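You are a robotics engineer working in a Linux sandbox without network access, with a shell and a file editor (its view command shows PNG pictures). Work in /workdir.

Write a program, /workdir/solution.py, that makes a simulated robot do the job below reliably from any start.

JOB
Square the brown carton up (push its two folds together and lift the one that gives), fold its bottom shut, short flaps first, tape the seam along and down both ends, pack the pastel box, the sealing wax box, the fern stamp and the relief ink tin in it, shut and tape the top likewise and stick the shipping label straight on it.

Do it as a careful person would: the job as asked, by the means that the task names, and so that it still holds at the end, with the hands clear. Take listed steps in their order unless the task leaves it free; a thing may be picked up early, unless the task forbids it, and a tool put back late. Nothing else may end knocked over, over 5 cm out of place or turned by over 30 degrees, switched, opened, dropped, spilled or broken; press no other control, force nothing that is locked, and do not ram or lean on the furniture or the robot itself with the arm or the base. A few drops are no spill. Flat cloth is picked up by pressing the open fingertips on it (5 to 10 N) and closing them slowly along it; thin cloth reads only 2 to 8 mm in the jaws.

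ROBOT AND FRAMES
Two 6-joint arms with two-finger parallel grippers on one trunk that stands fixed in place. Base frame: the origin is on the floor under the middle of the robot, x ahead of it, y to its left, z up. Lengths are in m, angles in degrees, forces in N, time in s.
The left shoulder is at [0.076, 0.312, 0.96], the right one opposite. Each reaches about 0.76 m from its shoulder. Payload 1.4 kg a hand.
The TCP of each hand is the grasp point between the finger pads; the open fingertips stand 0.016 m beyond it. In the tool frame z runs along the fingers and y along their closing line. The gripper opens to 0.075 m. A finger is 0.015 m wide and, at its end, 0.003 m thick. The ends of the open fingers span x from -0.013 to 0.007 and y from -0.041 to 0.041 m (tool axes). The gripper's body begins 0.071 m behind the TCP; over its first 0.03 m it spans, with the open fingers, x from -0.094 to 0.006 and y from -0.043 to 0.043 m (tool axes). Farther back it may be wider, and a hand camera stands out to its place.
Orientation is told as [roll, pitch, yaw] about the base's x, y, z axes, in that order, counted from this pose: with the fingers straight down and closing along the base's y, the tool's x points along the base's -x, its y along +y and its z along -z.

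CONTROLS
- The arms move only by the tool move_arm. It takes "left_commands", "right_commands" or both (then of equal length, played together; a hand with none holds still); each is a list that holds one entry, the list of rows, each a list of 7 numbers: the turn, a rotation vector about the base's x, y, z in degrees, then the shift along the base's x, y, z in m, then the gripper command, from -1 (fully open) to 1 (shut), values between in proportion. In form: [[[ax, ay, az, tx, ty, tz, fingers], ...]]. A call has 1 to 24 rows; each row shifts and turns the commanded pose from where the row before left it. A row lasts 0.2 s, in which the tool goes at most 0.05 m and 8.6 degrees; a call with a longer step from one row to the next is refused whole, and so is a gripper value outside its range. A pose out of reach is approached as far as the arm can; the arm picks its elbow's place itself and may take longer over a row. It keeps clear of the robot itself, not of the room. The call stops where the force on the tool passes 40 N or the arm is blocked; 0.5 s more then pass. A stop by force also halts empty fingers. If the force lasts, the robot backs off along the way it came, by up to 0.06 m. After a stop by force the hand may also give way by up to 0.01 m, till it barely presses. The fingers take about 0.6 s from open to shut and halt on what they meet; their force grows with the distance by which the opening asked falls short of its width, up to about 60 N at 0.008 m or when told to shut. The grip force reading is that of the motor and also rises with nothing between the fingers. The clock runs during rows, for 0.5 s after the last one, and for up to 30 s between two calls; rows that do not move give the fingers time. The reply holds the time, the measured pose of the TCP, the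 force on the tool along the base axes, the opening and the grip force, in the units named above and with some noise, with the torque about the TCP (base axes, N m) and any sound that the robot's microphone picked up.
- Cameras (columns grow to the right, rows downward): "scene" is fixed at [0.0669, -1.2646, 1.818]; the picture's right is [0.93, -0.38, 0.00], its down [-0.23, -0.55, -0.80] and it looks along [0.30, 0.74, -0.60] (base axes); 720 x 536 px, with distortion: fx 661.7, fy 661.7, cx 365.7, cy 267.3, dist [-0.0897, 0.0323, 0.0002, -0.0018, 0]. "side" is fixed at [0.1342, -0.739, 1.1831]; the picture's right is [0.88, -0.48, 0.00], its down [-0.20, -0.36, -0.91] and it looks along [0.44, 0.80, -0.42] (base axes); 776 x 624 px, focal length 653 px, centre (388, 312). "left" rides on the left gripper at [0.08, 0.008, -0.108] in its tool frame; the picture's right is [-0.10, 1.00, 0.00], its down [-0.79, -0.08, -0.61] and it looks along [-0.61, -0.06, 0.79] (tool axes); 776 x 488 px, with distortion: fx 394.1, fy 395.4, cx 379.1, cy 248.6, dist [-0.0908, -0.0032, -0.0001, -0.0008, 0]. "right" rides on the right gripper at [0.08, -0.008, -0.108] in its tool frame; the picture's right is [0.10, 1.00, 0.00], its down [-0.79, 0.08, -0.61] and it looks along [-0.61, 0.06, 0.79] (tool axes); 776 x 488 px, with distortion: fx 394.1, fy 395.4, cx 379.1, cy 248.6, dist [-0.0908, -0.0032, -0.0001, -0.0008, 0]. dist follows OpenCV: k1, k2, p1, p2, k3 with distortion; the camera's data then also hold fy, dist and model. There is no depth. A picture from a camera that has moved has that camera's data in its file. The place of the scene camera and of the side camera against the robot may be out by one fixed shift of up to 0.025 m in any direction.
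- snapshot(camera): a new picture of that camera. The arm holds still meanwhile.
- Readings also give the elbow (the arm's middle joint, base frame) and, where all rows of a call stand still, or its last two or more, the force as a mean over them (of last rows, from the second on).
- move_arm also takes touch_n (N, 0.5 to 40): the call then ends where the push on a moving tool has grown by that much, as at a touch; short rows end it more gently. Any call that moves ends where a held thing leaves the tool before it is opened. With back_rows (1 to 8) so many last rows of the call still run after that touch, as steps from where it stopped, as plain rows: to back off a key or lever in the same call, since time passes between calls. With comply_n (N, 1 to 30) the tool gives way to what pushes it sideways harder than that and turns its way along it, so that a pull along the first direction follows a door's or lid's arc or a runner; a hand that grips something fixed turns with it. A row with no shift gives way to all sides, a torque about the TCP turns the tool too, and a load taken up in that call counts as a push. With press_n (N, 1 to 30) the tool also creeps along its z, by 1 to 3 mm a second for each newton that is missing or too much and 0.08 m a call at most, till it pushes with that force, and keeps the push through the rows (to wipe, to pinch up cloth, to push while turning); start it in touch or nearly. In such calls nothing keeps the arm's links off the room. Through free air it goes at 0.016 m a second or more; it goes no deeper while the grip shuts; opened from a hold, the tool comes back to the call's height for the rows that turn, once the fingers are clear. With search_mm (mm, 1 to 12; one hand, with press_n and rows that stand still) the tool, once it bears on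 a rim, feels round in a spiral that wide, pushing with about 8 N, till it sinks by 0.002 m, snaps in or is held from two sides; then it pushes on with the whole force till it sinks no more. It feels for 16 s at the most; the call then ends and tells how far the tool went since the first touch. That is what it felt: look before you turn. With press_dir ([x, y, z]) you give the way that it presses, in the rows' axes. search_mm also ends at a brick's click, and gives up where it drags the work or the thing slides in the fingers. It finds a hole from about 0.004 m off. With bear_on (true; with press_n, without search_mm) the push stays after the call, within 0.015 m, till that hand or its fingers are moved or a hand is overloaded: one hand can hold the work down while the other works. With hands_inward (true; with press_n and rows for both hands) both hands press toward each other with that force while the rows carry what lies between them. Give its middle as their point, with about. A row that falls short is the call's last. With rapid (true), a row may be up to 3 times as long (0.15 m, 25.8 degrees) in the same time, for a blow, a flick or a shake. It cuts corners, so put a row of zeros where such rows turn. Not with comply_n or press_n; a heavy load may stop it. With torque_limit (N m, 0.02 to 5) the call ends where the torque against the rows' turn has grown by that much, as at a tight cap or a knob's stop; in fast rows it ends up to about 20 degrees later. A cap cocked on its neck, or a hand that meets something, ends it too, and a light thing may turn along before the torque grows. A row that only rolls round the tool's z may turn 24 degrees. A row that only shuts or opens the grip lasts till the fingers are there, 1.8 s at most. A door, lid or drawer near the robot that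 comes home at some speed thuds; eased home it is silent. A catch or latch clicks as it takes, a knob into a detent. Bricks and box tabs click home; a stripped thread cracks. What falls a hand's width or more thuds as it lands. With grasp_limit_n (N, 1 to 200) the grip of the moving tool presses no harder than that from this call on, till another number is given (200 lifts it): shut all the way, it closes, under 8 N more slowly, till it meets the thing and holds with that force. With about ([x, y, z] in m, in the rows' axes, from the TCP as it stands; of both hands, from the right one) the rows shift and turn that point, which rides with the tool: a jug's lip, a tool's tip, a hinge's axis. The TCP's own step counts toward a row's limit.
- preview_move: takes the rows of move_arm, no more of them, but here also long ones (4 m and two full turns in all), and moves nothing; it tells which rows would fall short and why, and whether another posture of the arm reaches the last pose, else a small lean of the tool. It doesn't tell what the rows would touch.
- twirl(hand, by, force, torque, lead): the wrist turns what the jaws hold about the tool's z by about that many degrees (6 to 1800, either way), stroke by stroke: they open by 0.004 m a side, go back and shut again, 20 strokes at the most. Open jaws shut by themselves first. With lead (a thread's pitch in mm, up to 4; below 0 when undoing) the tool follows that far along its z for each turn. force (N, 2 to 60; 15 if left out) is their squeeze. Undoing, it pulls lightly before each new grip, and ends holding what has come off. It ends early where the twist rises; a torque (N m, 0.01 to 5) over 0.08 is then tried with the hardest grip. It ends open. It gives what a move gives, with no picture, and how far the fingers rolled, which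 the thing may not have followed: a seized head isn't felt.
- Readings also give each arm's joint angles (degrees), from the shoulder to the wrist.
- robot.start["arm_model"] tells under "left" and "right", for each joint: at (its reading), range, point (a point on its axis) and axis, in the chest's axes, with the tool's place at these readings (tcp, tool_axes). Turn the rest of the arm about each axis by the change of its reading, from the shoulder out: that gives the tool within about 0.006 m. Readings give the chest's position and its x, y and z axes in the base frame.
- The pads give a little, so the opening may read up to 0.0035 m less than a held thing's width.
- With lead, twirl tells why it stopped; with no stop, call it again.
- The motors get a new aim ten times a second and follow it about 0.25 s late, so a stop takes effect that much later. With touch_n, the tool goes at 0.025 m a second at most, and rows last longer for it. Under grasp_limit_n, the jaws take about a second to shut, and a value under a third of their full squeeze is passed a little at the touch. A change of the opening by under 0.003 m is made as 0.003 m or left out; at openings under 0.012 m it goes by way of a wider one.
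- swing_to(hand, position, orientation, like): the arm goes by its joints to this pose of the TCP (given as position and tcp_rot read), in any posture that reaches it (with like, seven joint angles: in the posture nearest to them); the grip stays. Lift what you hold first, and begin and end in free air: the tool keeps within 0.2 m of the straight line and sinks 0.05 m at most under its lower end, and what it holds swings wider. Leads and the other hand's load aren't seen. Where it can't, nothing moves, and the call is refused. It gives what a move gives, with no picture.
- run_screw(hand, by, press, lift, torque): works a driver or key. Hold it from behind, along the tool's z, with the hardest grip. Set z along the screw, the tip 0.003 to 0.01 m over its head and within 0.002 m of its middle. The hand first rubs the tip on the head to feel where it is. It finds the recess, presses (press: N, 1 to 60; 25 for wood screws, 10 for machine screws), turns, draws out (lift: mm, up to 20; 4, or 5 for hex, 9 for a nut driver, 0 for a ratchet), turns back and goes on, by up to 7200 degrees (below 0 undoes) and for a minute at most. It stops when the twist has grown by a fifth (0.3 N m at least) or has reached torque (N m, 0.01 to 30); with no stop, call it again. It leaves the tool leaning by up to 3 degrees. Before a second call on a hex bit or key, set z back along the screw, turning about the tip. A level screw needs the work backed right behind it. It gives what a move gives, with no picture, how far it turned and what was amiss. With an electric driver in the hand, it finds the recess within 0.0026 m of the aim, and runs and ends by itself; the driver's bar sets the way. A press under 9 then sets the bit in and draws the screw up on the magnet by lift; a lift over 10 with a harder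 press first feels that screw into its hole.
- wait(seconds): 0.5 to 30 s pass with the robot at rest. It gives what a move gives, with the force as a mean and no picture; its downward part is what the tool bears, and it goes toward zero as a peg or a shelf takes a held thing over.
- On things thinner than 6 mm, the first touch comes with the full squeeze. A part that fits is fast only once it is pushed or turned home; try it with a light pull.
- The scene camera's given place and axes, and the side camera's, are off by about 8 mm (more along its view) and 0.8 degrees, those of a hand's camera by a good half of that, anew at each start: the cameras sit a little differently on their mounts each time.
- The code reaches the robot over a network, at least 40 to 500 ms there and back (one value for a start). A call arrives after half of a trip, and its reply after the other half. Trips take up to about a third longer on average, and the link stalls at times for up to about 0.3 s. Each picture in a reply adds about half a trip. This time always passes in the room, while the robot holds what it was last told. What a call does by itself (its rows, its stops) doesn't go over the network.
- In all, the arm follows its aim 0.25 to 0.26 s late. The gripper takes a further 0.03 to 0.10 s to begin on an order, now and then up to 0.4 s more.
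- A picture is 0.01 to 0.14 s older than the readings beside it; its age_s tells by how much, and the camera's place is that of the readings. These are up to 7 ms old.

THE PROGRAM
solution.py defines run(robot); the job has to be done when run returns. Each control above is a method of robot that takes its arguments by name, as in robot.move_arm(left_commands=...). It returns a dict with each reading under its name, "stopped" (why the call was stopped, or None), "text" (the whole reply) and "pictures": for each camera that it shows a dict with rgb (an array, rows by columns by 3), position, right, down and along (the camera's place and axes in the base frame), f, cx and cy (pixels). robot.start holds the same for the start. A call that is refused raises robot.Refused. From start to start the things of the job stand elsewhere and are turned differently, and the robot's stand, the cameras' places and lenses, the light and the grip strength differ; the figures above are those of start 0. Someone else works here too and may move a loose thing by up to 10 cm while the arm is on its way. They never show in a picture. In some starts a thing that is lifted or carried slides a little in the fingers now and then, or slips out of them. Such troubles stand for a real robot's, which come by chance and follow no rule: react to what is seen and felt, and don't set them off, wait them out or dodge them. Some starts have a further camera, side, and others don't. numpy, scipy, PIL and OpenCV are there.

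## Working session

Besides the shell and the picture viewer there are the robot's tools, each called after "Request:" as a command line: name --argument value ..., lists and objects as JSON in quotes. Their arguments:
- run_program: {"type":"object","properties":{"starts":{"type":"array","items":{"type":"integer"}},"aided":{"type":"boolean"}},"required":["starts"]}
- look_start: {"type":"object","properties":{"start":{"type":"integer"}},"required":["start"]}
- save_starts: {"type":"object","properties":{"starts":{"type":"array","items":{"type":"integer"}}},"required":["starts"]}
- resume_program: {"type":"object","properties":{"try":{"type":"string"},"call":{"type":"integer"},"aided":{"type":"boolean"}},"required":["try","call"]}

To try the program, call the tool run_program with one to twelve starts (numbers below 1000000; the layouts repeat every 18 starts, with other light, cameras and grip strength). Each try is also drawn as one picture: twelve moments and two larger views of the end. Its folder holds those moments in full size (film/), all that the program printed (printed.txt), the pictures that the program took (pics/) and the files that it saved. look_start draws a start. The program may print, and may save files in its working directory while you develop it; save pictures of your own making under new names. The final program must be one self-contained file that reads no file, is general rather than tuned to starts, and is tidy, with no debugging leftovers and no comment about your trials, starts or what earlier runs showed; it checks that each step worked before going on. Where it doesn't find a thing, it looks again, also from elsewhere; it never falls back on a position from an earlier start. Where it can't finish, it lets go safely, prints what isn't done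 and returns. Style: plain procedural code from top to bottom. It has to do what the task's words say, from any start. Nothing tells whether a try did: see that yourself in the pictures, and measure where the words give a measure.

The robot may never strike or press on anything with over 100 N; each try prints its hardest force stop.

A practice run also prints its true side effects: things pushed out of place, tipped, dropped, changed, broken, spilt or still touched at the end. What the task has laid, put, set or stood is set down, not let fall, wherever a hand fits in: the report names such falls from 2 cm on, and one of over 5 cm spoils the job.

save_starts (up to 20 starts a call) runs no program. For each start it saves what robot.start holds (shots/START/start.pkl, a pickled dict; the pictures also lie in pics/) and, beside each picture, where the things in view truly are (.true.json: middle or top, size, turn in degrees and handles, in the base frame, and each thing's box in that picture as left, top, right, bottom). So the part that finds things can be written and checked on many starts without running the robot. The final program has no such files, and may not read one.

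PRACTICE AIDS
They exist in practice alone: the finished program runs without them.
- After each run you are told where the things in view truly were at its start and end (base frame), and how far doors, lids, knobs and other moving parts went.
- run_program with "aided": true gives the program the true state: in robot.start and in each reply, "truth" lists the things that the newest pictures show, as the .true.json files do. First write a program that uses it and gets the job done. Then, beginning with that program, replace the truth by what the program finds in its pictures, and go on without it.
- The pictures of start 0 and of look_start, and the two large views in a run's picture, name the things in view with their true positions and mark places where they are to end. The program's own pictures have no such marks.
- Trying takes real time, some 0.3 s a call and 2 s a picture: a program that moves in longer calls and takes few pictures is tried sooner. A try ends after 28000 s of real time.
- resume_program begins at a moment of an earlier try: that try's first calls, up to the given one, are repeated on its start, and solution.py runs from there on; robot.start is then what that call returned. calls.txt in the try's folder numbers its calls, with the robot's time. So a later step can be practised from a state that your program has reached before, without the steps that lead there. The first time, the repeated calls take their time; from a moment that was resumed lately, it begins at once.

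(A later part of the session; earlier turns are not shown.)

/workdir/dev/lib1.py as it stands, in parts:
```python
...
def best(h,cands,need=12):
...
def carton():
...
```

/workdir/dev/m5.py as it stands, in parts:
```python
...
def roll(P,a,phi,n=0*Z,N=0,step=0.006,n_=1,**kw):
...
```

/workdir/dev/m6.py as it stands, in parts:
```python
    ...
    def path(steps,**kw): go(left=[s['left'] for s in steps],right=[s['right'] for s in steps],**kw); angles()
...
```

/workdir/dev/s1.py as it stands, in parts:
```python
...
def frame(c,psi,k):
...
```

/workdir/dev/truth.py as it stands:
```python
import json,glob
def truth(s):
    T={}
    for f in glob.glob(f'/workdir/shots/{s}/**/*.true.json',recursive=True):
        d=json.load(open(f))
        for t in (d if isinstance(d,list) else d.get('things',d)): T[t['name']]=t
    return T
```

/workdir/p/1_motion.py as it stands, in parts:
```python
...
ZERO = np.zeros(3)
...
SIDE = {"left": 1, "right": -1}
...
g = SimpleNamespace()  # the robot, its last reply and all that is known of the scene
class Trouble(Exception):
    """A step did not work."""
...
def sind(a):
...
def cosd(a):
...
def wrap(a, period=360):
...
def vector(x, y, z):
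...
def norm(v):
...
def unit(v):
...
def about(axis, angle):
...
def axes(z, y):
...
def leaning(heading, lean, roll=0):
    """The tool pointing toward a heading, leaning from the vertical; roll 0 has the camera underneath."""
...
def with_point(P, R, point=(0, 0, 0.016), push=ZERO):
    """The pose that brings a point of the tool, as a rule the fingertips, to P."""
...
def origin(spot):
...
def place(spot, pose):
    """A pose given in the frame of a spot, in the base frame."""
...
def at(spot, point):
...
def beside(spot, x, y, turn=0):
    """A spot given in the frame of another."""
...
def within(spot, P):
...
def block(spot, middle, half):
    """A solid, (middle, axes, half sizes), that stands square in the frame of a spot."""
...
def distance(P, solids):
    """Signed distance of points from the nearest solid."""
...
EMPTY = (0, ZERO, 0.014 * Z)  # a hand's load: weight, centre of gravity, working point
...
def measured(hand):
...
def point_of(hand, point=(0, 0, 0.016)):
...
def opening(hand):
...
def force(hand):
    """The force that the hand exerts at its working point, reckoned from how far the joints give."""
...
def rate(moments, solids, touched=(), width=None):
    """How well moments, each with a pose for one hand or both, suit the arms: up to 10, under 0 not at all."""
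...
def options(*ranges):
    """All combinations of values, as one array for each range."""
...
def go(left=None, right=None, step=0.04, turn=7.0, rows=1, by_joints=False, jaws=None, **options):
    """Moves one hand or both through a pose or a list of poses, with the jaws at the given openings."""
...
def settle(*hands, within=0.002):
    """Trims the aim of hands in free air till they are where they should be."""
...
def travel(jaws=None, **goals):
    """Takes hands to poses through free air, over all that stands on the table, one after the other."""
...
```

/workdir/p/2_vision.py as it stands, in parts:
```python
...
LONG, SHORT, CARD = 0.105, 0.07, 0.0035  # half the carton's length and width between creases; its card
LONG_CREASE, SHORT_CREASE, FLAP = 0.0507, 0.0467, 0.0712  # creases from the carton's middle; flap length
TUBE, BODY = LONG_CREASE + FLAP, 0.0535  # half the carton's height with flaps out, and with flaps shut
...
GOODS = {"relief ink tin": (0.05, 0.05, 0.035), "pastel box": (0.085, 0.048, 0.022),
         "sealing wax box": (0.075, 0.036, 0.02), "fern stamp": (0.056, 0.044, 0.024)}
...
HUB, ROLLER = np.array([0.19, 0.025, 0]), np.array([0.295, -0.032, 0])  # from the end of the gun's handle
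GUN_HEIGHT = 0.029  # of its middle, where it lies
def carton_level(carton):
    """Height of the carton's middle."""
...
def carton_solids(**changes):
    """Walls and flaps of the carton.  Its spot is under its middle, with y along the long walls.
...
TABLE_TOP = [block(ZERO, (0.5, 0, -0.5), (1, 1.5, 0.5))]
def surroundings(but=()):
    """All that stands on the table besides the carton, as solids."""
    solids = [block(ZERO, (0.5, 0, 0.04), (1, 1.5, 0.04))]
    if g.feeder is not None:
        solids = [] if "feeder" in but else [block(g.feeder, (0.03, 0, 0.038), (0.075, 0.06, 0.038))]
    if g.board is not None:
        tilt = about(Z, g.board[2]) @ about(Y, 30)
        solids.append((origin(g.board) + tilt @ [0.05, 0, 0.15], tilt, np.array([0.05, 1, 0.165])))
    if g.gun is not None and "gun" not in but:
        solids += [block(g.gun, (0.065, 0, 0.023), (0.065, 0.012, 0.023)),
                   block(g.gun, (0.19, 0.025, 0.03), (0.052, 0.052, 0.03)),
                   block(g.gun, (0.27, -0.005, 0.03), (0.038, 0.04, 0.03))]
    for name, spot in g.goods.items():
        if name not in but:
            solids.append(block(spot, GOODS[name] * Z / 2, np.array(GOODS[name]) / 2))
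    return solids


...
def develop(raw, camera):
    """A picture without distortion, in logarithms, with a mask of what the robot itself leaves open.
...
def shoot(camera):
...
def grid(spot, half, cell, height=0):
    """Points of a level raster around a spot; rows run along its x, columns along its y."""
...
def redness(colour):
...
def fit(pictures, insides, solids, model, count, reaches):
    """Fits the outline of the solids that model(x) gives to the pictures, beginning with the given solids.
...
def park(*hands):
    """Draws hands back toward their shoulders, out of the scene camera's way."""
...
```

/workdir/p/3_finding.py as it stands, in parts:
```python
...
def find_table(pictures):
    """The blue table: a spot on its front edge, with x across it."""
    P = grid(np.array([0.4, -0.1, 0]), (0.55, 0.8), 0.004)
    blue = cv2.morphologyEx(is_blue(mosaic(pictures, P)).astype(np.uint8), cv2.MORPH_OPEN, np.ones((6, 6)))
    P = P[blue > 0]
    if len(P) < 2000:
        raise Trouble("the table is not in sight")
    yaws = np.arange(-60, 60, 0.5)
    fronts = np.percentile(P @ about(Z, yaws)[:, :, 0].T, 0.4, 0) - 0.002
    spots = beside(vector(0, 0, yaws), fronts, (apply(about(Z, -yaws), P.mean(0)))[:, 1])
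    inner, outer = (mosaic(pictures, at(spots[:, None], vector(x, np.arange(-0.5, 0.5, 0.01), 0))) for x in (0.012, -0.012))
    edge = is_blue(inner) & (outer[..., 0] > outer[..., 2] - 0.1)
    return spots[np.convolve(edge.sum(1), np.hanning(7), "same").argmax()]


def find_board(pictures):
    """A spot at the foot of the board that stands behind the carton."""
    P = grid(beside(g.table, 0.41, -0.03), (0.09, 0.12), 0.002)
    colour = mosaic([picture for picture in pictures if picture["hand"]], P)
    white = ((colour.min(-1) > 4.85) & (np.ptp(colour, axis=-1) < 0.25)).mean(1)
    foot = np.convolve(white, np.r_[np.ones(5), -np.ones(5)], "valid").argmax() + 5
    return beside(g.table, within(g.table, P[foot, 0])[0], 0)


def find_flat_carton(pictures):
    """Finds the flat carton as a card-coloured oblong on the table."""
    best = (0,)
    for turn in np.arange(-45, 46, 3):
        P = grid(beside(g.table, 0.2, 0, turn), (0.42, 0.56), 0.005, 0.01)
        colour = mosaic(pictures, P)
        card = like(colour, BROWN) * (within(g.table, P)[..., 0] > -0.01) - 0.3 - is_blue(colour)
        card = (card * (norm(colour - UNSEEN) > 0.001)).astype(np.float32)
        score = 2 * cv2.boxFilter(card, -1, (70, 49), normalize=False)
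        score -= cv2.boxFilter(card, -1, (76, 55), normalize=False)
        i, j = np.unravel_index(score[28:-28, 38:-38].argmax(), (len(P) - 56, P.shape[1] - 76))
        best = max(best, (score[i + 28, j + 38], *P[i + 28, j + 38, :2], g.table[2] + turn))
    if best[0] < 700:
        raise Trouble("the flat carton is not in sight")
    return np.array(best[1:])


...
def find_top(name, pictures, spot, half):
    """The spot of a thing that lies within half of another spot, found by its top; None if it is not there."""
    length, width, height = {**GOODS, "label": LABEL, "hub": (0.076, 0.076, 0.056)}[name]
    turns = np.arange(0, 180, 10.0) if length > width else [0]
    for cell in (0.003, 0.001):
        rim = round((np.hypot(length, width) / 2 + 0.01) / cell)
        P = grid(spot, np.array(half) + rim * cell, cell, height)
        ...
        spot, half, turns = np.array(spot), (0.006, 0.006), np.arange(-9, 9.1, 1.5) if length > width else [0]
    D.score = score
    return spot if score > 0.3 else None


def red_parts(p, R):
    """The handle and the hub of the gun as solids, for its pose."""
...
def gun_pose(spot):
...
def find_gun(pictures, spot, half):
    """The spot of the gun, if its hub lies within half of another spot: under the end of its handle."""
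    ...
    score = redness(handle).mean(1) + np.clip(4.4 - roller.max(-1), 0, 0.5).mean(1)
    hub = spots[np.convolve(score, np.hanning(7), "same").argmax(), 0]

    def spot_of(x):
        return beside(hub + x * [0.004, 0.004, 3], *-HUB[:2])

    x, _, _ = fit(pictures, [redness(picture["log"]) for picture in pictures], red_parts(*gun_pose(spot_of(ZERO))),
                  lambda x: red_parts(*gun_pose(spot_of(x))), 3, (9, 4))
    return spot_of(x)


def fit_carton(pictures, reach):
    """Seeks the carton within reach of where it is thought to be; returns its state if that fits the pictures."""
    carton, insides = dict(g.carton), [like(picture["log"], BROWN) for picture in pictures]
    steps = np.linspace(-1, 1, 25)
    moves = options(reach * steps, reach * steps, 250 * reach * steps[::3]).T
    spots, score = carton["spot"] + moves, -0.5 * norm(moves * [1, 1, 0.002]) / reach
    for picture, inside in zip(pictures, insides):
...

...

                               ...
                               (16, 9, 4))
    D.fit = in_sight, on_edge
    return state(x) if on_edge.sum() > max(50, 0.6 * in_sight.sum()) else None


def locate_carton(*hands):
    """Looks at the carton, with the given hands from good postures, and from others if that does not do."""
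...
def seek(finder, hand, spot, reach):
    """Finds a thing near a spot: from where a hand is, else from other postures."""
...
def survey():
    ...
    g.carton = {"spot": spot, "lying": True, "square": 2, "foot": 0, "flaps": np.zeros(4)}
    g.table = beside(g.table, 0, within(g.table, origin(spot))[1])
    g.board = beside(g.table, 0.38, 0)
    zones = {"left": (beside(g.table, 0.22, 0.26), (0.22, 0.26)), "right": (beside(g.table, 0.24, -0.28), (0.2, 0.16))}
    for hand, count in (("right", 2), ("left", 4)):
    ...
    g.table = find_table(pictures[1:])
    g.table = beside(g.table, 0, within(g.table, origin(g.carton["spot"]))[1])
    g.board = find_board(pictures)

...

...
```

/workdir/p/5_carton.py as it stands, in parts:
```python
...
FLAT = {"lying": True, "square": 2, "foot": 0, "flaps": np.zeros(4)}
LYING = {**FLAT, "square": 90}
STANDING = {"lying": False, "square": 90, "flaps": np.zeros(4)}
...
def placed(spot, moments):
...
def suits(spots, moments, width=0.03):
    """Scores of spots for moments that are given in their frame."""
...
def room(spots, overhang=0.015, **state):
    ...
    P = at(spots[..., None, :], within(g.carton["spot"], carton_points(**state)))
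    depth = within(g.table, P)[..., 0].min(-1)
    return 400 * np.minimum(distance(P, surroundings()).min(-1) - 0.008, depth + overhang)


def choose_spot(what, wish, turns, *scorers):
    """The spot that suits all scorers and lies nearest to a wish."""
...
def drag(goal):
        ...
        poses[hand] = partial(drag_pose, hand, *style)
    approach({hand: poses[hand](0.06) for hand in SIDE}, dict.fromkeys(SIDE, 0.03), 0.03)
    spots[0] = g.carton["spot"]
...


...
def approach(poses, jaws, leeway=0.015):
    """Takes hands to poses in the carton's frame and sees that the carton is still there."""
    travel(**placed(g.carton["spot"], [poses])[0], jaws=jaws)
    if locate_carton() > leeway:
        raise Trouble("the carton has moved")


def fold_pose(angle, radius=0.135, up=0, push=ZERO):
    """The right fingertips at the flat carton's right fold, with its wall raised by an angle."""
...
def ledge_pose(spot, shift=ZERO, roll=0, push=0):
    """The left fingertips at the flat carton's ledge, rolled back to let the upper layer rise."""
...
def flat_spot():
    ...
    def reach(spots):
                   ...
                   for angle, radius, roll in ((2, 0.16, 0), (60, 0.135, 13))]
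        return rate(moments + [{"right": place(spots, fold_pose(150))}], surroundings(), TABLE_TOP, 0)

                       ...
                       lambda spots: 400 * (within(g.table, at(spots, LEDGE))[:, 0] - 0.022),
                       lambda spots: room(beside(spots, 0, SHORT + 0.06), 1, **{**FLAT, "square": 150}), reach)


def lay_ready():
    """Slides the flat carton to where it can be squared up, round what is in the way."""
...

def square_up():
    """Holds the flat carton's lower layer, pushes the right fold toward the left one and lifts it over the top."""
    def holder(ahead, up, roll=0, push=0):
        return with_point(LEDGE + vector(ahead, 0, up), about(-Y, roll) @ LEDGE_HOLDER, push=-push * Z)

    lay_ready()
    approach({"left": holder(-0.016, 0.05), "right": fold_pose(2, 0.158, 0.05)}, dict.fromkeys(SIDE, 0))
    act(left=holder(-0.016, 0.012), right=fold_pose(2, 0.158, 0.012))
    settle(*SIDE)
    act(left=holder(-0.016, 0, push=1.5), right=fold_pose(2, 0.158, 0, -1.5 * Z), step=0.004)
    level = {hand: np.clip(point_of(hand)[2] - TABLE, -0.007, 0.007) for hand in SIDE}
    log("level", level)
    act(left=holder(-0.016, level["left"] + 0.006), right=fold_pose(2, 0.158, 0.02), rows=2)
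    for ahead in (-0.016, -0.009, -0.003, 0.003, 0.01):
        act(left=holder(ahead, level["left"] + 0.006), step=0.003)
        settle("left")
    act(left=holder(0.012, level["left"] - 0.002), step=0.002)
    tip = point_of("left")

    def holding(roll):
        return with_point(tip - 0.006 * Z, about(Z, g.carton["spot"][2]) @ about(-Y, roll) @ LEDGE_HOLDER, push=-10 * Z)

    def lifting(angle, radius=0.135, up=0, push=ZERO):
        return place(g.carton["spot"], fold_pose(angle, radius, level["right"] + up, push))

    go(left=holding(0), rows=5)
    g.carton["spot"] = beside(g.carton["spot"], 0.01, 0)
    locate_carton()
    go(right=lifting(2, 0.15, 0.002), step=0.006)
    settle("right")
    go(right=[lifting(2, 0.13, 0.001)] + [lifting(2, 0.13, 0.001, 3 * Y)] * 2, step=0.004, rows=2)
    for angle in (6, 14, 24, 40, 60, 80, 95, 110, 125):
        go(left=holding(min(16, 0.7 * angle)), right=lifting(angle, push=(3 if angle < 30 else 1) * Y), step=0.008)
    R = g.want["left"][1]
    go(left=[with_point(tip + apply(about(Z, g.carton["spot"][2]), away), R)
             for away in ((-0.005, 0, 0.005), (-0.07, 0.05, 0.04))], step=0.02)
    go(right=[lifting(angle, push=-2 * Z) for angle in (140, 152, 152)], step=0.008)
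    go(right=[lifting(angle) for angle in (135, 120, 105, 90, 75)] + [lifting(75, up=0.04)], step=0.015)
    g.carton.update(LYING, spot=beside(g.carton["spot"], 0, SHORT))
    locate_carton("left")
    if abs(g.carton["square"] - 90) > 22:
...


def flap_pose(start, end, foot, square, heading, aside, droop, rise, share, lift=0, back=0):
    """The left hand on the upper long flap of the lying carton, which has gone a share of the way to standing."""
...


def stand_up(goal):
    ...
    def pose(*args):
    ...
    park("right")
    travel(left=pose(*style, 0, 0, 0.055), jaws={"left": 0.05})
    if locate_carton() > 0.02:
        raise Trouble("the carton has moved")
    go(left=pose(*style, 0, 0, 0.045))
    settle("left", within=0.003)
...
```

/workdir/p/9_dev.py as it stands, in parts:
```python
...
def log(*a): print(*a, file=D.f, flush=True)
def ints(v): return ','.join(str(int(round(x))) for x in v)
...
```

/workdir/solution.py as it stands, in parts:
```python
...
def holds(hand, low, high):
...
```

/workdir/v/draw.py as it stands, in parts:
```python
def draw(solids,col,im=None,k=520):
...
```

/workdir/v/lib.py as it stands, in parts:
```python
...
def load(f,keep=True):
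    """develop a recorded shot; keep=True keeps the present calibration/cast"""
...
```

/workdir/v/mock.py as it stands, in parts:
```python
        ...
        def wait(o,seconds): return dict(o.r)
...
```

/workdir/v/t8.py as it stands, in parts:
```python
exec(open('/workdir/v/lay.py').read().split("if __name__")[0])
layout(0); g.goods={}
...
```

View /workdir/view/a.jpg

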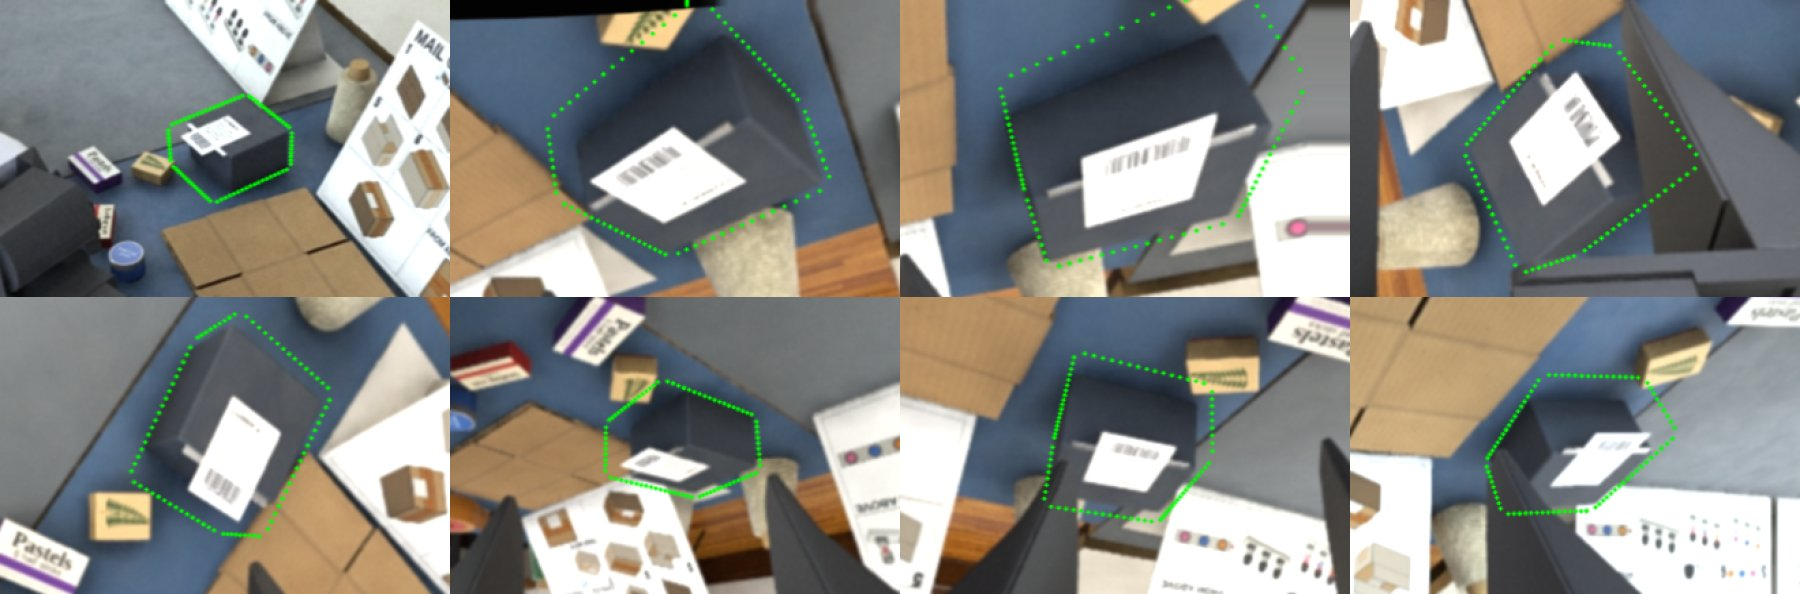

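```bash
cd /workdir; python3 - <<'E'
s=open('/workdir/p/2_vision.py').read()
s=s.replace('''        solids = [] if "feeder" in but else [block(g.feeder, (0.03, 0, 0.038), (0.075, 0.06, 0.038))]
''','''        solids = [block(g.feeder, (0.045, 0, 0.037), (0.06, 0.058, 0.037)),
                  block(g.feeder, (-0.03, 0, 0.075), (0.015, 0.03, 0.002))] * ("feeder" not in but)
''')
s=s.replace('''        solids += [block(g.gun, (0.065, 0, 0.023), (0.065, 0.012, 0.023)),
                   block(g.gun, (0.19, 0.025, 0.03), (0.052, 0.052, 0.03)),
                   block(g.gun, (0.27, -0.005, 0.03), (0.038, 0.04, 0.03))]
''','''        roll = beside(g.gun, *HUB[:2])
        solids += [block(roll + turn * Z, 0.029 * Z, (0.052, 0.021, 0.029)) for turn in range(0, 180, 45)]
        solids += [block(g.gun, (0.065, 0, 0.023), (0.065, 0.012, 0.023)),
                   block(g.gun, (0.27, -0.008, 0.03), (0.038, 0.037, 0.03))]
''')
open('/workdir/p/2_vision.py','w').write(s)

s=open('/workdir/p/3_finding.py').read()
s=s.replace('''    """The blue table: a spot on its front edge, with x across it."""''','''    """The blue table: the spot of its near right corner, with y along its front edge."""''')
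s=s.replace('''    return spots[np.convolve(edge.sum(1), np.hanning(7), "same").argmax()]
''','''    spot = spots[np.convolve(edge.sum(1), np.hanning(7), "same").argmax()]
    return beside(spot, 0, np.percentile(within(spot, P)[:, 1], 0.5))
''')
s=s.replace('''    P = grid(beside(g.table, 0.41, -0.03), (0.09, 0.12), 0.002)''','''    P = grid(facing(0.41, -0.03), (0.09, 0.12), 0.002)''')
s=s.replace('''def find_board(pictures):''','''def facing(depth, aside):
    """A spot on the table at a depth, to the left of the carton by a distance."""
    return beside(g.table, depth, within(g.table, origin(g.carton["spot"]))[1] + aside)


def find_board(pictures):''')
s=s.replace('''        P = grid(beside(g.table, 0.2, 0, turn), (0.42, 0.56), 0.005, 0.01)''','''        P = grid(beside(g.table, 0.2, 0.35, turn), (0.42, 0.56), 0.005, 0.01)''')
s=s.replace('''    g.table = beside(g.table, 0, within(g.table, origin(spot))[1])
''','')
s=s.replace('''    g.table = beside(g.table, 0, within(g.table, origin(g.carton["spot"]))[1])
''','')
s=s.replace('''(beside(g.table, 0.22, 0.26), (0.22, 0.26)), "right": (beside(g.table, 0.24, -0.28), (0.2, 0.16))''','''(facing(0.22, 0.26), (0.22, 0.26)), "right": (facing(0.24, -0.28), (0.2, 0.16))''')
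a=s.index('''    hub = spots[np.convolve(score, np.hanning(7), "same").argmax(), 0]'''); b=s.index('def fit_carton')
s=s[:a]+'''    hub = spots[np.convolve(score, np.hanning(7), "same").argmax(), 0]
    return fit_gun(pictures, beside(hub, *-HUB[:2]))


def fit_gun(pictures, spot):
    """The spot of the gun if it lies close to a spot, else None."""
    def moved(x):
        return beside(beside(spot, *HUB[:2]) + x * [0.004, 0.004, 3], *-HUB[:2])

    x, in_sight, on_edge = fit(pictures, [redness(picture["log"]) for picture in pictures], red_parts(*gun_pose(spot)),
                               lambda x: red_parts(*gun_pose(moved(x))), 3, (14, 8, 4))
    log("   gun fit", in_sight, on_edge, x)
    return moved(x) if on_edge.sum() > max(15, 0.45 * in_sight.sum()) else None


'''+s[b:]
s=s.replace('''    D.score = score\n''','').replace('''    D.fit = in_sight, on_edge\n''','''    log("   fit", in_sight, on_edge)\n''')
open('/workdir/p/3_finding.py','w').write(s)

s=open('/workdir/p/5_carton.py').read()
s=s.replace('''    depth = within(g.table, P)[..., 0].min(-1)''','''    depth = within(g.table, P)[..., :2].min((-1, -2))''')
a=s.index('def square_up'); b=s.index('def flap_pose')
s=s[:a]+'''def square_up():
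    """Holds the flat carton's lower layer, pushes the right fold toward the left one and lifts it over the top."""
    def holding(ahead, up, roll=0, push=0, aside=0):
        return ledge_pose(spot, vector(ahead, aside, level["left"] + up), roll, push)

    def lifting(angle, radius=0.135, up=0, push=ZERO):
        return place(g.carton["spot"], fold_pose(angle, radius, level["right"] + up, push))

    lay_ready()
    spot, level = g.carton["spot"], dict.fromkeys(SIDE, 0)
    approach({"left": holding(-0.016, 0.05), "right": lifting(2, 0.158, 0.05)}, dict.fromkeys(SIDE, 0))
    spot = g.carton["spot"]
    go(left=holding(-0.016, 0.012), right=lifting(2, 0.158, 0.012))
    settle(*SIDE)
    go(left=holding(-0.016, 0, push=1.5), right=lifting(2, 0.158, 0, -1.5 * Z), step=0.004)
    level = {hand: np.clip(measured(hand)[0][2] - g.want[hand][0][2], -0.007, 0.007) for hand in SIDE}
    log("   level", level)
    go(left=holding(-0.016, 0.006), right=lifting(2, 0.158, 0.02), rows=2)
    for ahead in (-0.016, -0.009, -0.003, 0.003, 0.01):
        go(left=holding(ahead, 0.006), step=0.003)
        settle("left")
    go(left=holding(0.012, -0.002), step=0.002)
    ahead, aside, up = (measured("left")[0] - holding(0, 0)[0]) @ about(Z, spot[2])
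    log("   ledge", ahead, aside, up)
    go(left=holding(ahead, up - 0.006, 0, 10, aside), rows=5)
    g.carton["spot"] = beside(spot, 0.01, 0)
    locate_carton()
    go(right=lifting(2, 0.15, 0.002), step=0.006)
    settle("right")
    go(right=[lifting(2, 0.13, 0.001)] + [lifting(2, 0.13, 0.001, 3 * Y)] * 2, step=0.004, rows=2)
    for angles in ((6,), (14, 24), (40, 60, 80), (95, 110, 125)):
        go(left=[holding(ahead, up - 0.006, min(13, 0.7 * angle), 10, aside) for angle in angles],
           right=[lifting(angle, push=(3 if angle < 30 else 1) * Y) for angle in angles], step=0.008)
    go(left=[holding(ahead - 0.005, up + 0.005, 13, 0, aside), holding(-0.012, 0.06, 8, 0, 0.02)], step=0.02)
    go(right=[lifting(angle, push=-2 * Z) for angle in (135, 146)], step=0.008)
    g.reply = g.robot.wait(seconds=3)
    go(right=[lifting(angle) for angle in (135, 120, 105, 90, 75)] + [lifting(75, up=0.04)], step=0.015)
    g.carton.update(LYING, spot=beside(g.carton["spot"], 0, SHORT))
    locate_carton("left")
    if abs(g.carton["square"] - 90) > 22:
        raise Trouble("the carton is not square")


'''+s[b:]
s=s.replace('''    travel(**placed(g.carton["spot"], [poses])[0], jaws=jaws)
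''','''    travel(**poses, jaws=jaws)
''').replace('''    """Takes hands to poses in the carton's frame and sees that the carton is still there."""''','''    """Takes hands to poses near the carton and sees that it is still there."""''')
s=s.replace('''approach({hand: poses[hand](0.06) for hand in SIDE}''','''approach({hand: place(spots[0], poses[hand](0.06)) for hand in SIDE}''')
s=s.replace('''    travel(left=pose(*style, 0, 0, 0.055), jaws={"left": 0.05})
    if locate_carton() > 0.02:
        raise Trouble("the carton has moved")
''','''    approach({"left": pose(*style, 0, 0, 0.055)}, {"left": 0.05})
''')
s=s.replace('''{**FLAT, "square": 150}''','''{**FLAT, "square": 146}''').replace("fold_pose(150))}","fold_pose(146))}").replace("SHORT + 0.06)","SHORT + 0.058)")
s+='''

def clamp_pose(hand, P, lean, push=0, gap=0):
    """The pad of the open hand's outer finger on an end wall, abreast of a point of the carton's frame."""
    side = SIDE[hand]
    R = axes(vector(sind(lean), -0.65 * side, -cosd(lean)), Y)
    return with_point(P + side * (LONG + CARD + gap) * Y, R, (0, side * 0.0375, 0.016), -side * push * Y)


def transfer(stations):
    """Clamps the carton between both hands and takes it through stations: (spot, point in its frame, lean)."""
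    def poses(spot, P, lean, push=0, gap=0, up=0):
        return {hand: place(spot, clamp_pose(hand, P + up * Z, lean, push, gap)) for hand in SIDE}

    start, end = stations()[0], stations()[-1]
    approach(poses(*start, 0, 0.025, 0.03), dict.fromkeys(SIDE, 0.075))
    start = stations()[0]
    go(**poses(*start, 0, 0.012))
    settle(*SIDE, within=0.003)
    go(**poses(*start, 2), step=0.004, rows=4)
    go(**poses(*start, 5), rows=4)
    for station in stations()[1:]:
        go(**poses(*station, 5), step=0.012, turn=4)
    go(**poses(*end, 5, 0, -0.004), rows=2)
    go(**poses(*end), rows=4)
    go(**poses(*end, 0, 0.015, 0.01))
    go(**poses(*end, 0, 0.03, 0.05))


def lying_stations(goal):
    """The way of the hands that take the lying carton to another spot."""
    start, P = g.carton["spot"], vector(0, 0, 0.122)
    first = P - 0.05 * cosd(g.carton["square"]) * Y
    return [(start + share * (goal - start), first + lift * Z, 26)
            for share, lift in ((0, 0), (0.05, 0.008), (0.5, 0.01), (1, 0.008), (1, 0))]


def toppling_stations(goal):
    """The way of the hands that lay the standing carton down on its far wall."""
    start, edge = beside(g.carton["spot"], SHORT + CARD, 0), beside(goal, -TUBE, 0)
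    held = vector(-0.1218, 0, TUBE + 0.028)
    return [(start + share * (edge - start), about(Y, angle) @ held + lift * Z, lean) for share, angle, lift, lean in (
        (0, 0, 0, 70), (0.05, 15, 0.004, 63), (0.3, 35, 0.012, 52), (0.65, 50, 0.012, 39), (1, 60, 0.01, 30),
        (1, 65, -0.002, 26), (1, 78, -0.002, 26), (1, 90, 0, 26))]


def lying_spot(stations, wish, **state):
    """Where the carton, taken along the given stations, can lie to be stood up."""
    styles = options((30, 45, 60), (-0.08, -0.04), (5, 12), [0])

    def standing_up(spots):
        lying = spots[:, None]
        moments = [{"left": flap_pose(lying, lying, TUBE, 90, *styles, 0, 0, back)} for back in (0, 0.055)]
        return rate(moments, surroundings() + TABLE_TOP).max(1)

    def clamping(spots):
        moments = [{hand: place(spot, clamp_pose(hand, P, lean)) for hand in SIDE}
                   for spot, P, lean in stations(spots)[:1:-2]]
        return rate(moments, surroundings() + TABLE_TOP, width=0.075)

    return choose_spot("lay the carton down", wish, range(-50, 1, 5), partial(room, overhang=0.04, **state), clamping,
                       standing_up)


def standing_spot(wish, foot, moments):
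    """Where the carton can stand with its long walls across the way ahead, for moments in its frame."""
    return choose_spot("stand the carton", wish, range(-15, 16, 5), partial(room, **STANDING, foot=foot),
                       partial(suits, moments=moments))


def flap_push(hand, kind, level, square, angle, width=None, gap=0, up=0, push=0):
    """A hand on the short or long flap of its side, folded by an angle: pose, point of contact, hinge, way out.

    On the short flaps and on the far long flap the outer finger's pad pushes, on the near one the fingertips.
    """
    side = SIDE[hand]
    if kind == "short":
        along = vector(sind(square), -cosd(square), 0)
        out = unit(Y + (np.cross(Z, along) - Y) * np.clip(1 - angle / 40, 0, 1))
        hinge = vector(0, side * (LONG + CARD / 2), level + SHORT_CREASE) + 0.012 * along
        along, lean = np.cross(out, Z), np.interp(angle, (20, 90), (42, 28))
        R = (about(Z, -side * np.interp(angle, (60, 115), (0, 50)))
             @ about(along, -side * np.interp(angle, (0, 60, 115), (8, 16, 4)))
             @ axes(along * sind(lean) - Z * cosd(lean), out))
    else:
        out, hinge = X, vector(side * (SHORT + CARD / 2), side * 0.008, level + LONG_CREASE)
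        R = about(Y, np.interp(angle, (0, 50, 90), (8, 20, 12))) @ leaning(-90, 52) if side > 0 else leaning(0, 58)
    out = side * out
    normal, width = out * cosd(angle) + Z * sind(angle), flap_jaws(hand, kind, angle) if width is None else width
    point = vector(np.clip(-0.03 * normal @ R[:, 0], -0.012, 0.007), round(R[:, 1] @ out) * width / 2, 0.016)
    gap += CARD / 2 + 0.02 * max(0, R[:, 2] @ normal)
    P = hinge + (0.057 if kind == "short" else 0.059) * (Z * cosd(angle) - out * sind(angle)) + gap * normal + up * Z
    return with_point(P, R, point, -push * normal), point, hinge, out


def flap_jaws(hand, kind, angle):
    if kind == "short":
        return np.interp(angle, (45, 65, 95), (0.05, 0.04, 0))
    return np.interp(angle, *(((10, 40, 60), (0.045, 0.032, 0.02)) if hand == "left" else ((40, 70), (0.06, 0.01))))


def folding_moments(kind, foot):
    level = BODY if foot else TUBE
    return [{hand: flap_push(hand, kind, level, 90, angle, up=up)[0] for hand in SIDE}
            for angle, up in ((0, 0.04), (0, 0), (60, 0), (90, 0), (150, 0))[:5 if kind == "short" else 4]]


def swing_flaps(kind, goal, seconds):
    """Folds both short or both long flaps in, following their give, and holds them till the creases have set."""
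    level, square = carton_level(g.carton), g.carton["square"]
    jaws = {hand: flap_jaws(hand, kind, 0) for hand in SIDE}
    angles = dict(zip(("right", "left"), g.carton["flaps"][2:] if kind == "short" else g.carton["flaps"]))

    def poses(angles, **options):
        return {hand: place(g.carton["spot"], flap_push(hand, kind, level, square, angles[hand], jaws[hand], **options)[0])
                for hand in SIDE}

    approach(poses(angles, gap=0.015, up=0.04), jaws)
    square = g.carton["square"]
    settle(*SIDE, within=0.003)
    go(**poses(angles, gap=0.012), step=0.01)
    settle(*SIDE, within=0.003)
    go(**poses({hand: angles[hand] + 5 for hand in SIDE}, push=3), step=0.006)
    for _ in range(24):
        last, angles, pushes = angles, {}, {}
        for hand in SIDE:
            _, point, hinge, out = flap_push(hand, kind, level, square, last[hand], opening(hand))
            arm = within(g.carton["spot"], point_of(hand, point)) - hinge
            angles[hand] = np.degrees(np.arctan2(-arm @ out, arm[2])) + 2
            normal = about(Z, g.carton["spot"][2]) @ (out * cosd(angles[hand]) + Z * sind(angles[hand]))
            pushes[hand] = np.clip(-force(hand) @ normal, 2, 11)
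        least = min(angles.values())
        log("      est", ints(angles.values()), ints(pushes.values()))
        if least > goal - 7 or least > 125 and all(angles[hand] < last[hand] + 1.5 for hand in SIDE):
            break
        stride = 11 if least < 40 else 16.5
        jaws, moves = {hand: flap_jaws(hand, kind, least) for hand in SIDE}, {}
        for hand in SIDE:
            push = pushes[hand] * np.interp(angles[hand] - last[hand], (3, stride), (1.1, 0.85))
            moves[hand] = poses(dict.fromkeys(SIDE, min(goal, angles[hand] + stride, least + stride + 8)), push=push)[hand]
        go(**moves, jaws=jaws, step=0.008, rows=2)
    else:
        raise Trouble("the flaps do not fold")
    g.reply = g.robot.wait(seconds=seconds)
    return poses


def fold_short_flaps():
    poses, inward = swing_flaps("short", 152, 15), dict.fromkeys(SIDE, 110)
    go(**poses(inward, up=0.045), step=0.02)
    go(**poses(inward, up=0.09))
    g.carton.update(square=90, flaps=np.r_[g.carton["flaps"][:2], 92, 92])
    locate_carton("left")


def fold_long_flaps():
    swing_flaps("long", 84, 8)
    ahead = about(Z, g.carton["spot"][2]) @ X
    go(**{hand: [(measured(hand)[0] + up * (Z + 0.2 * side * ahead), g.want[hand][1]) for up in (0.01, 0.07)]
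          for hand, side in SIDE.items()}, step=0.015)
    g.carton.update(flaps=np.array([48.0, 48, 90, 90]))
    locate_carton("left")


def pinch_pose(spot, level, side, aside, lean, back=0, lift=0):
    """The left hand on the upright near or far long flap."""
    R = leaning(-90, lean)
    P = vector(side * (SHORT + CARD / 2), aside, level + 0.106 + lift)
    return place(spot, (P - back * unit(R[..., 2] - Z), R))


def turn_to(goal):
    """Takes the standing carton by a long flap to another spot."""
    level, styles = carton_level(g.carton), options((1, -1), (-0.03, 0, 0.03), (20, 30, 40, 50))
    if norm((goal - g.carton["spot"]) * [1, 1, 0.003]) < 0.015:
        return
    spots = np.linspace(g.carton["spot"], goal, 3)
    score = rate([{"left": pinch_pose(spot, level, *styles, back)} for spot in spots for back in (0, 0.05)], surroundings())
    score = np.minimum(score, rate([{"left": pinch_pose(spots[0], level, *styles)}], carton_solids()[6:]) + 3)
    style = best(styles.T, score - 30 * np.abs(styles[1]) - 0.05 * np.abs(styles[2] - 40), "turn the carton", -5)
    park("right")
    approach({"left": pinch_pose(spots[0], level, *style, 0.05)}, {"left": 0.04})
    settle("left", within=0.003)
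    spots = np.linspace(g.carton["spot"], goal, 5)
    go(left=pinch_pose(spots[0], level, *style), step=0.015)
    go(jaws={"left": 0}, rows=4)
    go(left=[pinch_pose(spot, level, *style, 0, 0.006) for spot in spots], step=0.02, turn=5)
    go(left=pinch_pose(goal, level, *style), rows=2)
    go(jaws={"left": 0.04}, rows=4)
    go(left=pinch_pose(goal, level, *style, 0.06))
    g.carton["spot"] = goal
    locate_carton("left")
'''
open('/workdir/p/5_carton.py','w').write(s)
E
cat > p/6_tape.py <<'E'


# ---------------------------------------------------------------- the tape gun

GUN_BALLS = np.array([(0.02, 0, 0, 0.02), (0.06, 0, 0, 0.02), (0.27, -0.005, 0, 0.038), (0.293, -0.03, 0, 0.016)]
                     + [(*(HUB + about(Z, turn) @ X * 0.026), 0.034) for turn in range(0, 360, 60)])
GUN_SLOPES = np.arange(40, 91, 5.0)


def gun_grip(slope, flip=1):
    """The hand on the gun's handle, in the gun's frame; flipped, the camera is on the side of the roll."""
    return vector(0.095 - 0.005 * flip, 0, -0.004), axes(vector(cosd(slope), 0, -sind(slope)), flip * Y)


TAPING_GRIP = gun_grip(80, -1)


def on_gun(spot, grip, up=0):
    return place(spot, (grip[0] + (GUN_HEIGHT + up) * Z, grip[1]))


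def note_gun(grip):
    """Takes note of how the right hand holds the gun, or with None that it is empty."""
    g.grip, g.load["right"], g.carried["right"] = grip, EMPTY, np.zeros((0, 4))
    if grip:
        p, R = grip
        g.load["right"] = 4.5, ([0.175, 0.015, 0] - p) @ R, (ROLLER - p) @ R
        g.carried["right"] = np.c_[(GUN_BALLS[:, :3] - p) @ R, GUN_BALLS[:, 3]]


def gun_reach(spots, grip):
    return rate([{"right": on_gun(spots, grip, up)} for up in (0, 0.06)], surroundings(["gun"]) + carton_solids(),
                TABLE_TOP, 0.06)


def take_gun(grip):
    """Closes the right hand on the gun's handle."""
    travel(right=on_gun(g.gun, grip, 0.075), jaws={"right": 0.06})
    settle("right", within=0.003)
    spot = fit_gun([shoot("right")], g.gun)
    if spot is None:
        g.gun = seek(find_gun, "right", beside(g.gun, *HUB[:2]), 0.13)
        raise Trouble("the gun has moved")
    g.gun = spot
    go(right=on_gun(spot, grip), step=0.015)
    settle("right")
    go(jaws={"right": 0}, rows=5, grasp_limit_n=200)
    holds("right", 0.016, 0.027)
    note_gun(grip)
    g.gun = None


def lay_gun(spot):
    """Sets the gun down at a spot that it is held over, and lets go."""
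    grip = g.grip
    go(right=on_gun(spot, grip, 0.02), step=0.02, turn=5)
    go(right=on_gun(spot, grip, -0.002), step=0.006)
    note_gun(None)
    g.gun = spot
    go(right=on_gun(spot, grip), rows=3)
    go(jaws={"right": 0.06}, rows=4)
    go(right=on_gun(spot, grip, 0.075), step=0.02)


def move_gun(goal):
    """Lays the gun down elsewhere."""
    score = gun_reach(np.linspace(g.gun, goal, 3)[:, None], gun_grip(GUN_SLOPES)).min(0)
    grip = gun_grip(best(GUN_SLOPES, score - 0.1 * np.abs(GUN_SLOPES - 70), "move the gun", -6))
    hub = beside(g.gun, *HUB[:2])
    take_gun(grip)
    go(right=[on_gun(beside(spot, *-HUB[:2]), grip, 0.025) for spot in np.linspace(hub, beside(goal, *HUB[:2]), 4)],
       step=0.015, turn=5)
    lay_gun(goal)
    g.gun = seek(find_gun, "right", beside(goal, *HUB[:2]), 0.1)
    if norm((g.gun - goal) * [1, 1, 0.002]) > 0.035:
        raise Trouble("the gun does not lie where it should")


def gun_stand():
    """A spot for the gun far to the right, where it can be gripped for taping."""
    hubs = options(np.arange(0.26, 0.6, 0.015), np.arange(-0.66, -0.2, 0.015), range(15, 100, 5)).T
    spots = beside(hubs, *-HUB[:2])
    P = at(spots[:, None], GUN_BALLS[2:, :3] + GUN_HEIGHT * Z)
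    score = 400 * np.minimum(within(g.table, P)[..., :2].min((1, 2)) - 0.035,
                             (distance(P, surroundings(["gun"]) + carton_solids()) - GUN_BALLS[2:, 3]).min(1) - 0.01)
    spots, P, score = spots[score > 0], P[score > 0], score[score > 0]
    score = np.minimum(score, gun_reach(spots, TAPING_GRIP) - 2)
    return best(spots, np.where(score > 0, 0.3 * np.minimum(score, 4) - 40 * P[..., 1].max(1) + 0.02 * spots[:, 2], -1),
                "lay the gun ready")


def roller_pose(level, along, up, slope, push=ZERO):
    """The hand that holds the gun's roller in the plane of the seam, with the handle at a slope."""
    R = np.c_[Y * cosd(slope) - Z * sind(slope), -Y * sind(slope) - Z * cosd(slope), -X]
    return vector(0, along, level + up) + R @ (g.grip[0] - ROLLER), R @ g.grip[1], push


def press_pose(level, x, y, heading, lean, push=ZERO, up=0):
    """The left fingertips on the shut top."""
    return with_point(vector(x, y, level + 0.0525 + up), leaning(heading, lean), (0.007, 0, 0.016), push)


def taping_spot(foot):
    """Where the long flaps can be folded and the seam be taped."""
    level = BODY if foot else TUBE

    def taping(spots):
        gun, g.gun = g.gun, None
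        note_gun(TAPING_GRIP)
        first, second = press_pose(level, 0, 0.04, -90, 48), press_pose(level, 0.053, 0.045, -146, 72)
        moments = [{"left": left, "right": roller_pose(level, *station)} for left, *station in (
            (first, -0.135, 0, 52), (first, -0.03, 0.063, 70), (second, 0.082, 0.063, 98), (second, 0.129, 0.055, 145),
            (second, 0.119, 0, 147), (second, 0.15, 0.09, 115))]
        score = suits(spots, moments, 0.02)
        note_gun(None)
        g.gun = gun
        return score

    return choose_spot("tape the carton", (0.46, -0.1, 50), range(35, 71, 5), partial(room, **STANDING, foot=foot),
                       partial(suits, moments=folding_moments("long", foot)), taping)
E
cat > v/lay.py <<'E'
exec(open('/workdir/v/lib.py').read())
D=SimpleNamespace(); log=lambda *a:None
def layout(s):
    """world as in the truth; table, board and gun from the (uncalibrated) scene picture"""
    st=start(s); f=f'/tmp/lay{s}.pkl'; t=truth(s)
    if not os.path.exists(f):
        pics=[develop(st['pictures']['scene'],'scene')]; g.table=find_table(pics)
        if s==15: g.table=np.array([0.21,-0.57,0])
        fl=find_flat_carton(pics); g.carton={'spot':fl}
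        c=t['brown carton']; sp=np.r_[(np.array(c['centre'])+0.07*about(Z,c['yaw'])[:,0])[:2],c['yaw']+90]; off=(sp-fl)*[1,1,0]
        pics[0]['hand']='x'; g.board=find_board(pics); gun=find_gun(pics,facing(0.24,-0.28)+10*Z,(0.26,0.22))
        if gun is None: print('no gun',s)
        if s in (13,17): gun=np.array([0.015,-0.27,-30])-off+(s==13)*np.array([-0.05,-0.06,0])
        pickle.dump((g.table+off,g.board+off,sp,None if gun is None else gun+off,off),open(f,'wb'))
    g.table,g.board,sp,g.gun,off=pickle.load(open(f,'rb')); g.home=g.gun
    g.carton={"spot":sp,"lying":True,"square":2,"foot":0,"flaps":np.zeros(4)}
    sp=lambda n:np.r_[t[n]['centre'][:2],t[n]['yaw']+90*(t[n]['size'][1]>t[n]['size'][0])]
    g.goods={n:sp(n) for n in GOODS}; g.feeder=sp('shipping label'); g.feeder[2]=wrap(g.feeder[2],180); return off
E
rm /tmp/lay*.pkl
cat > v/t7.py <<'E'
exec(open('/workdir/v/lay.py').read()); exec(open('/workdir/v/draw.py').read())
ims=[]
def tr(n,f):
    try: D.plan=9; sp=f(); print(f'{n}({sp[0]:.2f},{sp[1]:.2f},{sp[2]:.0f}) {D.plan:.0f}',end='  '); return sp
    except Trouble as e: print(f'{n} NONE {D.plan:.0f}',end='  ')
for s in map(int,sys.argv[1:]):
    layout(s); im=draw(surroundings(),(150,150,250)); draw(carton_solids(),(170,170,170),im); g.goods={}; t=time.time(); print(s,end=' ')
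    sp=tr('gun',gun_stand); g.gun=sp; draw(surroundings(),(0,0,200),im)
    sp=tr('flat',flat_spot)
    if sp is not None:
        draw(carton_solids(spot=sp),(0,150,0),im); g.carton.update(LYING,spot=beside(sp,0,SHORT)); tr('lie',lambda:lying_spot(lying_stations,g.carton['spot']))
    for foot in (0,90):
        tr('short',lambda:standing_spot((0.44,-0.06,0),foot,folding_moments('short',foot))); sp=tr('tape',lambda:taping_spot(foot))
        if sp is not None:
            draw(carton_solids(spot=sp,**STANDING),(200,0,0),im)
            if foot==0: g.carton.update(STANDING,spot=sp); tr('top',lambda:lying_spot(toppling_stations,(0.48,-0.17,-10),**{**LYING,'foot':90}))
    print(round(time.time()-t)); cv2.putText(im,str(s),(5,30),0,1,(0,0,0),2); cv2.imwrite(f'/tmp/plan{s}.png',im)
E
(python3 v/t7.py 0 1 2 3 4 5 6 7 8 > /tmp/o1 2>&1 &  python3 v/t7.py 9 10 11 12 13 14 15 16 17 > /tmp/o2 2>&1; wait); cat /tmp/o1 /tmp/o2
```

```text
0 gun(0.30,-0.59,35) 9  flat(0.51,-0.14,-20) 5  lie(0.50,-0.04,-20) 5  short(0.44,-0.06,0) 5  tape NONE -4  short(0.44,-0.06,0) 5  tape NONE -4  26
1 gun(0.18,-0.65,35) 9  flat(0.44,-0.14,15) 5  lie(0.46,-0.06,-25) 5  short(0.44,-0.06,0) 5  tape NONE -4  short(0.44,-0.06,0) 5  tape NONE -4  35
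2 gun(0.28,-0.74,35) 9  flat(0.49,-0.30,-15) 5  lie(0.48,-0.06,-25) 2  short(0.44,-0.06,0) 5  tape NONE -4  short(0.44,-0.06,0) 5  tape NONE -4  25
3 gun(0.27,-0.75,20) 9  flat(0.51,-0.20,0) 5  lie(0.48,-0.10,-25) 5  short(0.44,-0.06,0) 5  tape NONE -4  short(0.44,-0.06,0) 5  tape NONE -4  25
4 gun(0.18,-0.65,35) 9  flat(0.43,-0.16,20) -3  lie(0.43,-0.10,-30) 5  short(0.41,-0.06,0) 5  tape NONE -4  short(0.44,-0.06,0) 5  tape NONE -7  26
5 gun(0.19,-0.59,35) 9  flat(0.45,-0.08,20) 5  lie(0.46,-0.06,-25) 5  short(0.44,-0.06,0) 5  tape NONE -4  short(0.44,-0.06,0) 5  tape NONE -4  31
6 gun(0.25,-0.59,35) 9  flat(0.44,-0.10,15) 5  lie(0.46,-0.06,-25) 5  short(0.44,-0.06,0) 5  tape NONE -4  short(0.44,-0.06,0) 5  tape NONE -4  30
7 gun(0.24,-0.70,35) 9  flat(0.51,-0.26,-25) 5  lie(0.43,0.02,-25) 2  short(0.44,-0.06,0) 5  tape NONE -4  short(0.44,-0.06,0) 5  tape NONE -4  27
8 gun(0.24,-0.59,35) 9  flat(0.48,-0.08,15) 5  lie(0.50,-0.04,-20) 5  short(0.44,-0.06,0) 5  tape NONE -4  short(0.44,-0.06,0) 5  tape NONE -4  26
9 gun(0.15,-0.68,35) 9  flat(0.44,-0.16,20) 1  lie(0.43,-0.10,-30) 5  short(0.42,-0.06,5) 5  tape NONE -4  short(0.44,-0.06,0) 5  tape NONE -7  32
10 gun(0.21,-0.65,40) 9  flat(0.48,-0.14,20) 5  lie(0.50,-0.04,-20) 5  short(0.44,-0.06,0) 5  tape NONE -4  short(0.44,-0.06,0) 5  tape NONE -4  32
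11 gun(0.34,-0.71,40) 9  flat(0.43,-0.28,-5) 5  lie(0.41,-0.16,-35) 5  short(0.42,-0.08,0) 5  tape NONE -4  short(0.42,-0.06,5) 5  tape NONE -9  28
12 gun(0.24,-0.77,40) 9  flat(0.45,-0.30,-15) 5  lie(0.45,-0.12,-30) 5  short(0.41,-0.08,5) 5  tape NONE -4  short(0.43,-0.06,5) 5  tape NONE -4  27
no gun 13
13 gun(0.20,-0.61,50) 9  flat(0.46,-0.06,-10) 5  lie(0.46,-0.08,-30) 5  short(0.44,-0.06,0) 5  tape NONE -4  short(0.44,-0.06,0) 5  tape NONE -13  28
14 gun(0.27,-0.61,35) 9  flat(0.47,-0.12,5) 5  lie(0.50,-0.04,-20) 5  short(0.44,-0.06,0) 5  tape NONE -4  short(0.44,-0.06,0) 5  tape NONE -4  29
15 gun(0.19,-0.67,40) 9  flat NONE -5  short(0.44,-0.08,0) 5  tape NONE -4  short(0.44,-0.08,0) 5  tape NONE -11  20
16 gun(0.13,-0.70,35) 9  flat(0.44,-0.26,-15) -2  lie(0.45,-0.14,-30) 5  short(0.43,-0.10,5) 5  tape NONE -4  short(0.42,-0.06,5) 5  tape NONE -9  30
no gun 17
17 gun NONE 9  flat(0.43,0.00,-5) 4  lie(0.43,-0.08,-40) 5  short(0.44,-0.06,0) 5  tape NONE -18  short(0.44,-0.06,0) 5  tape NONE -35  16
```

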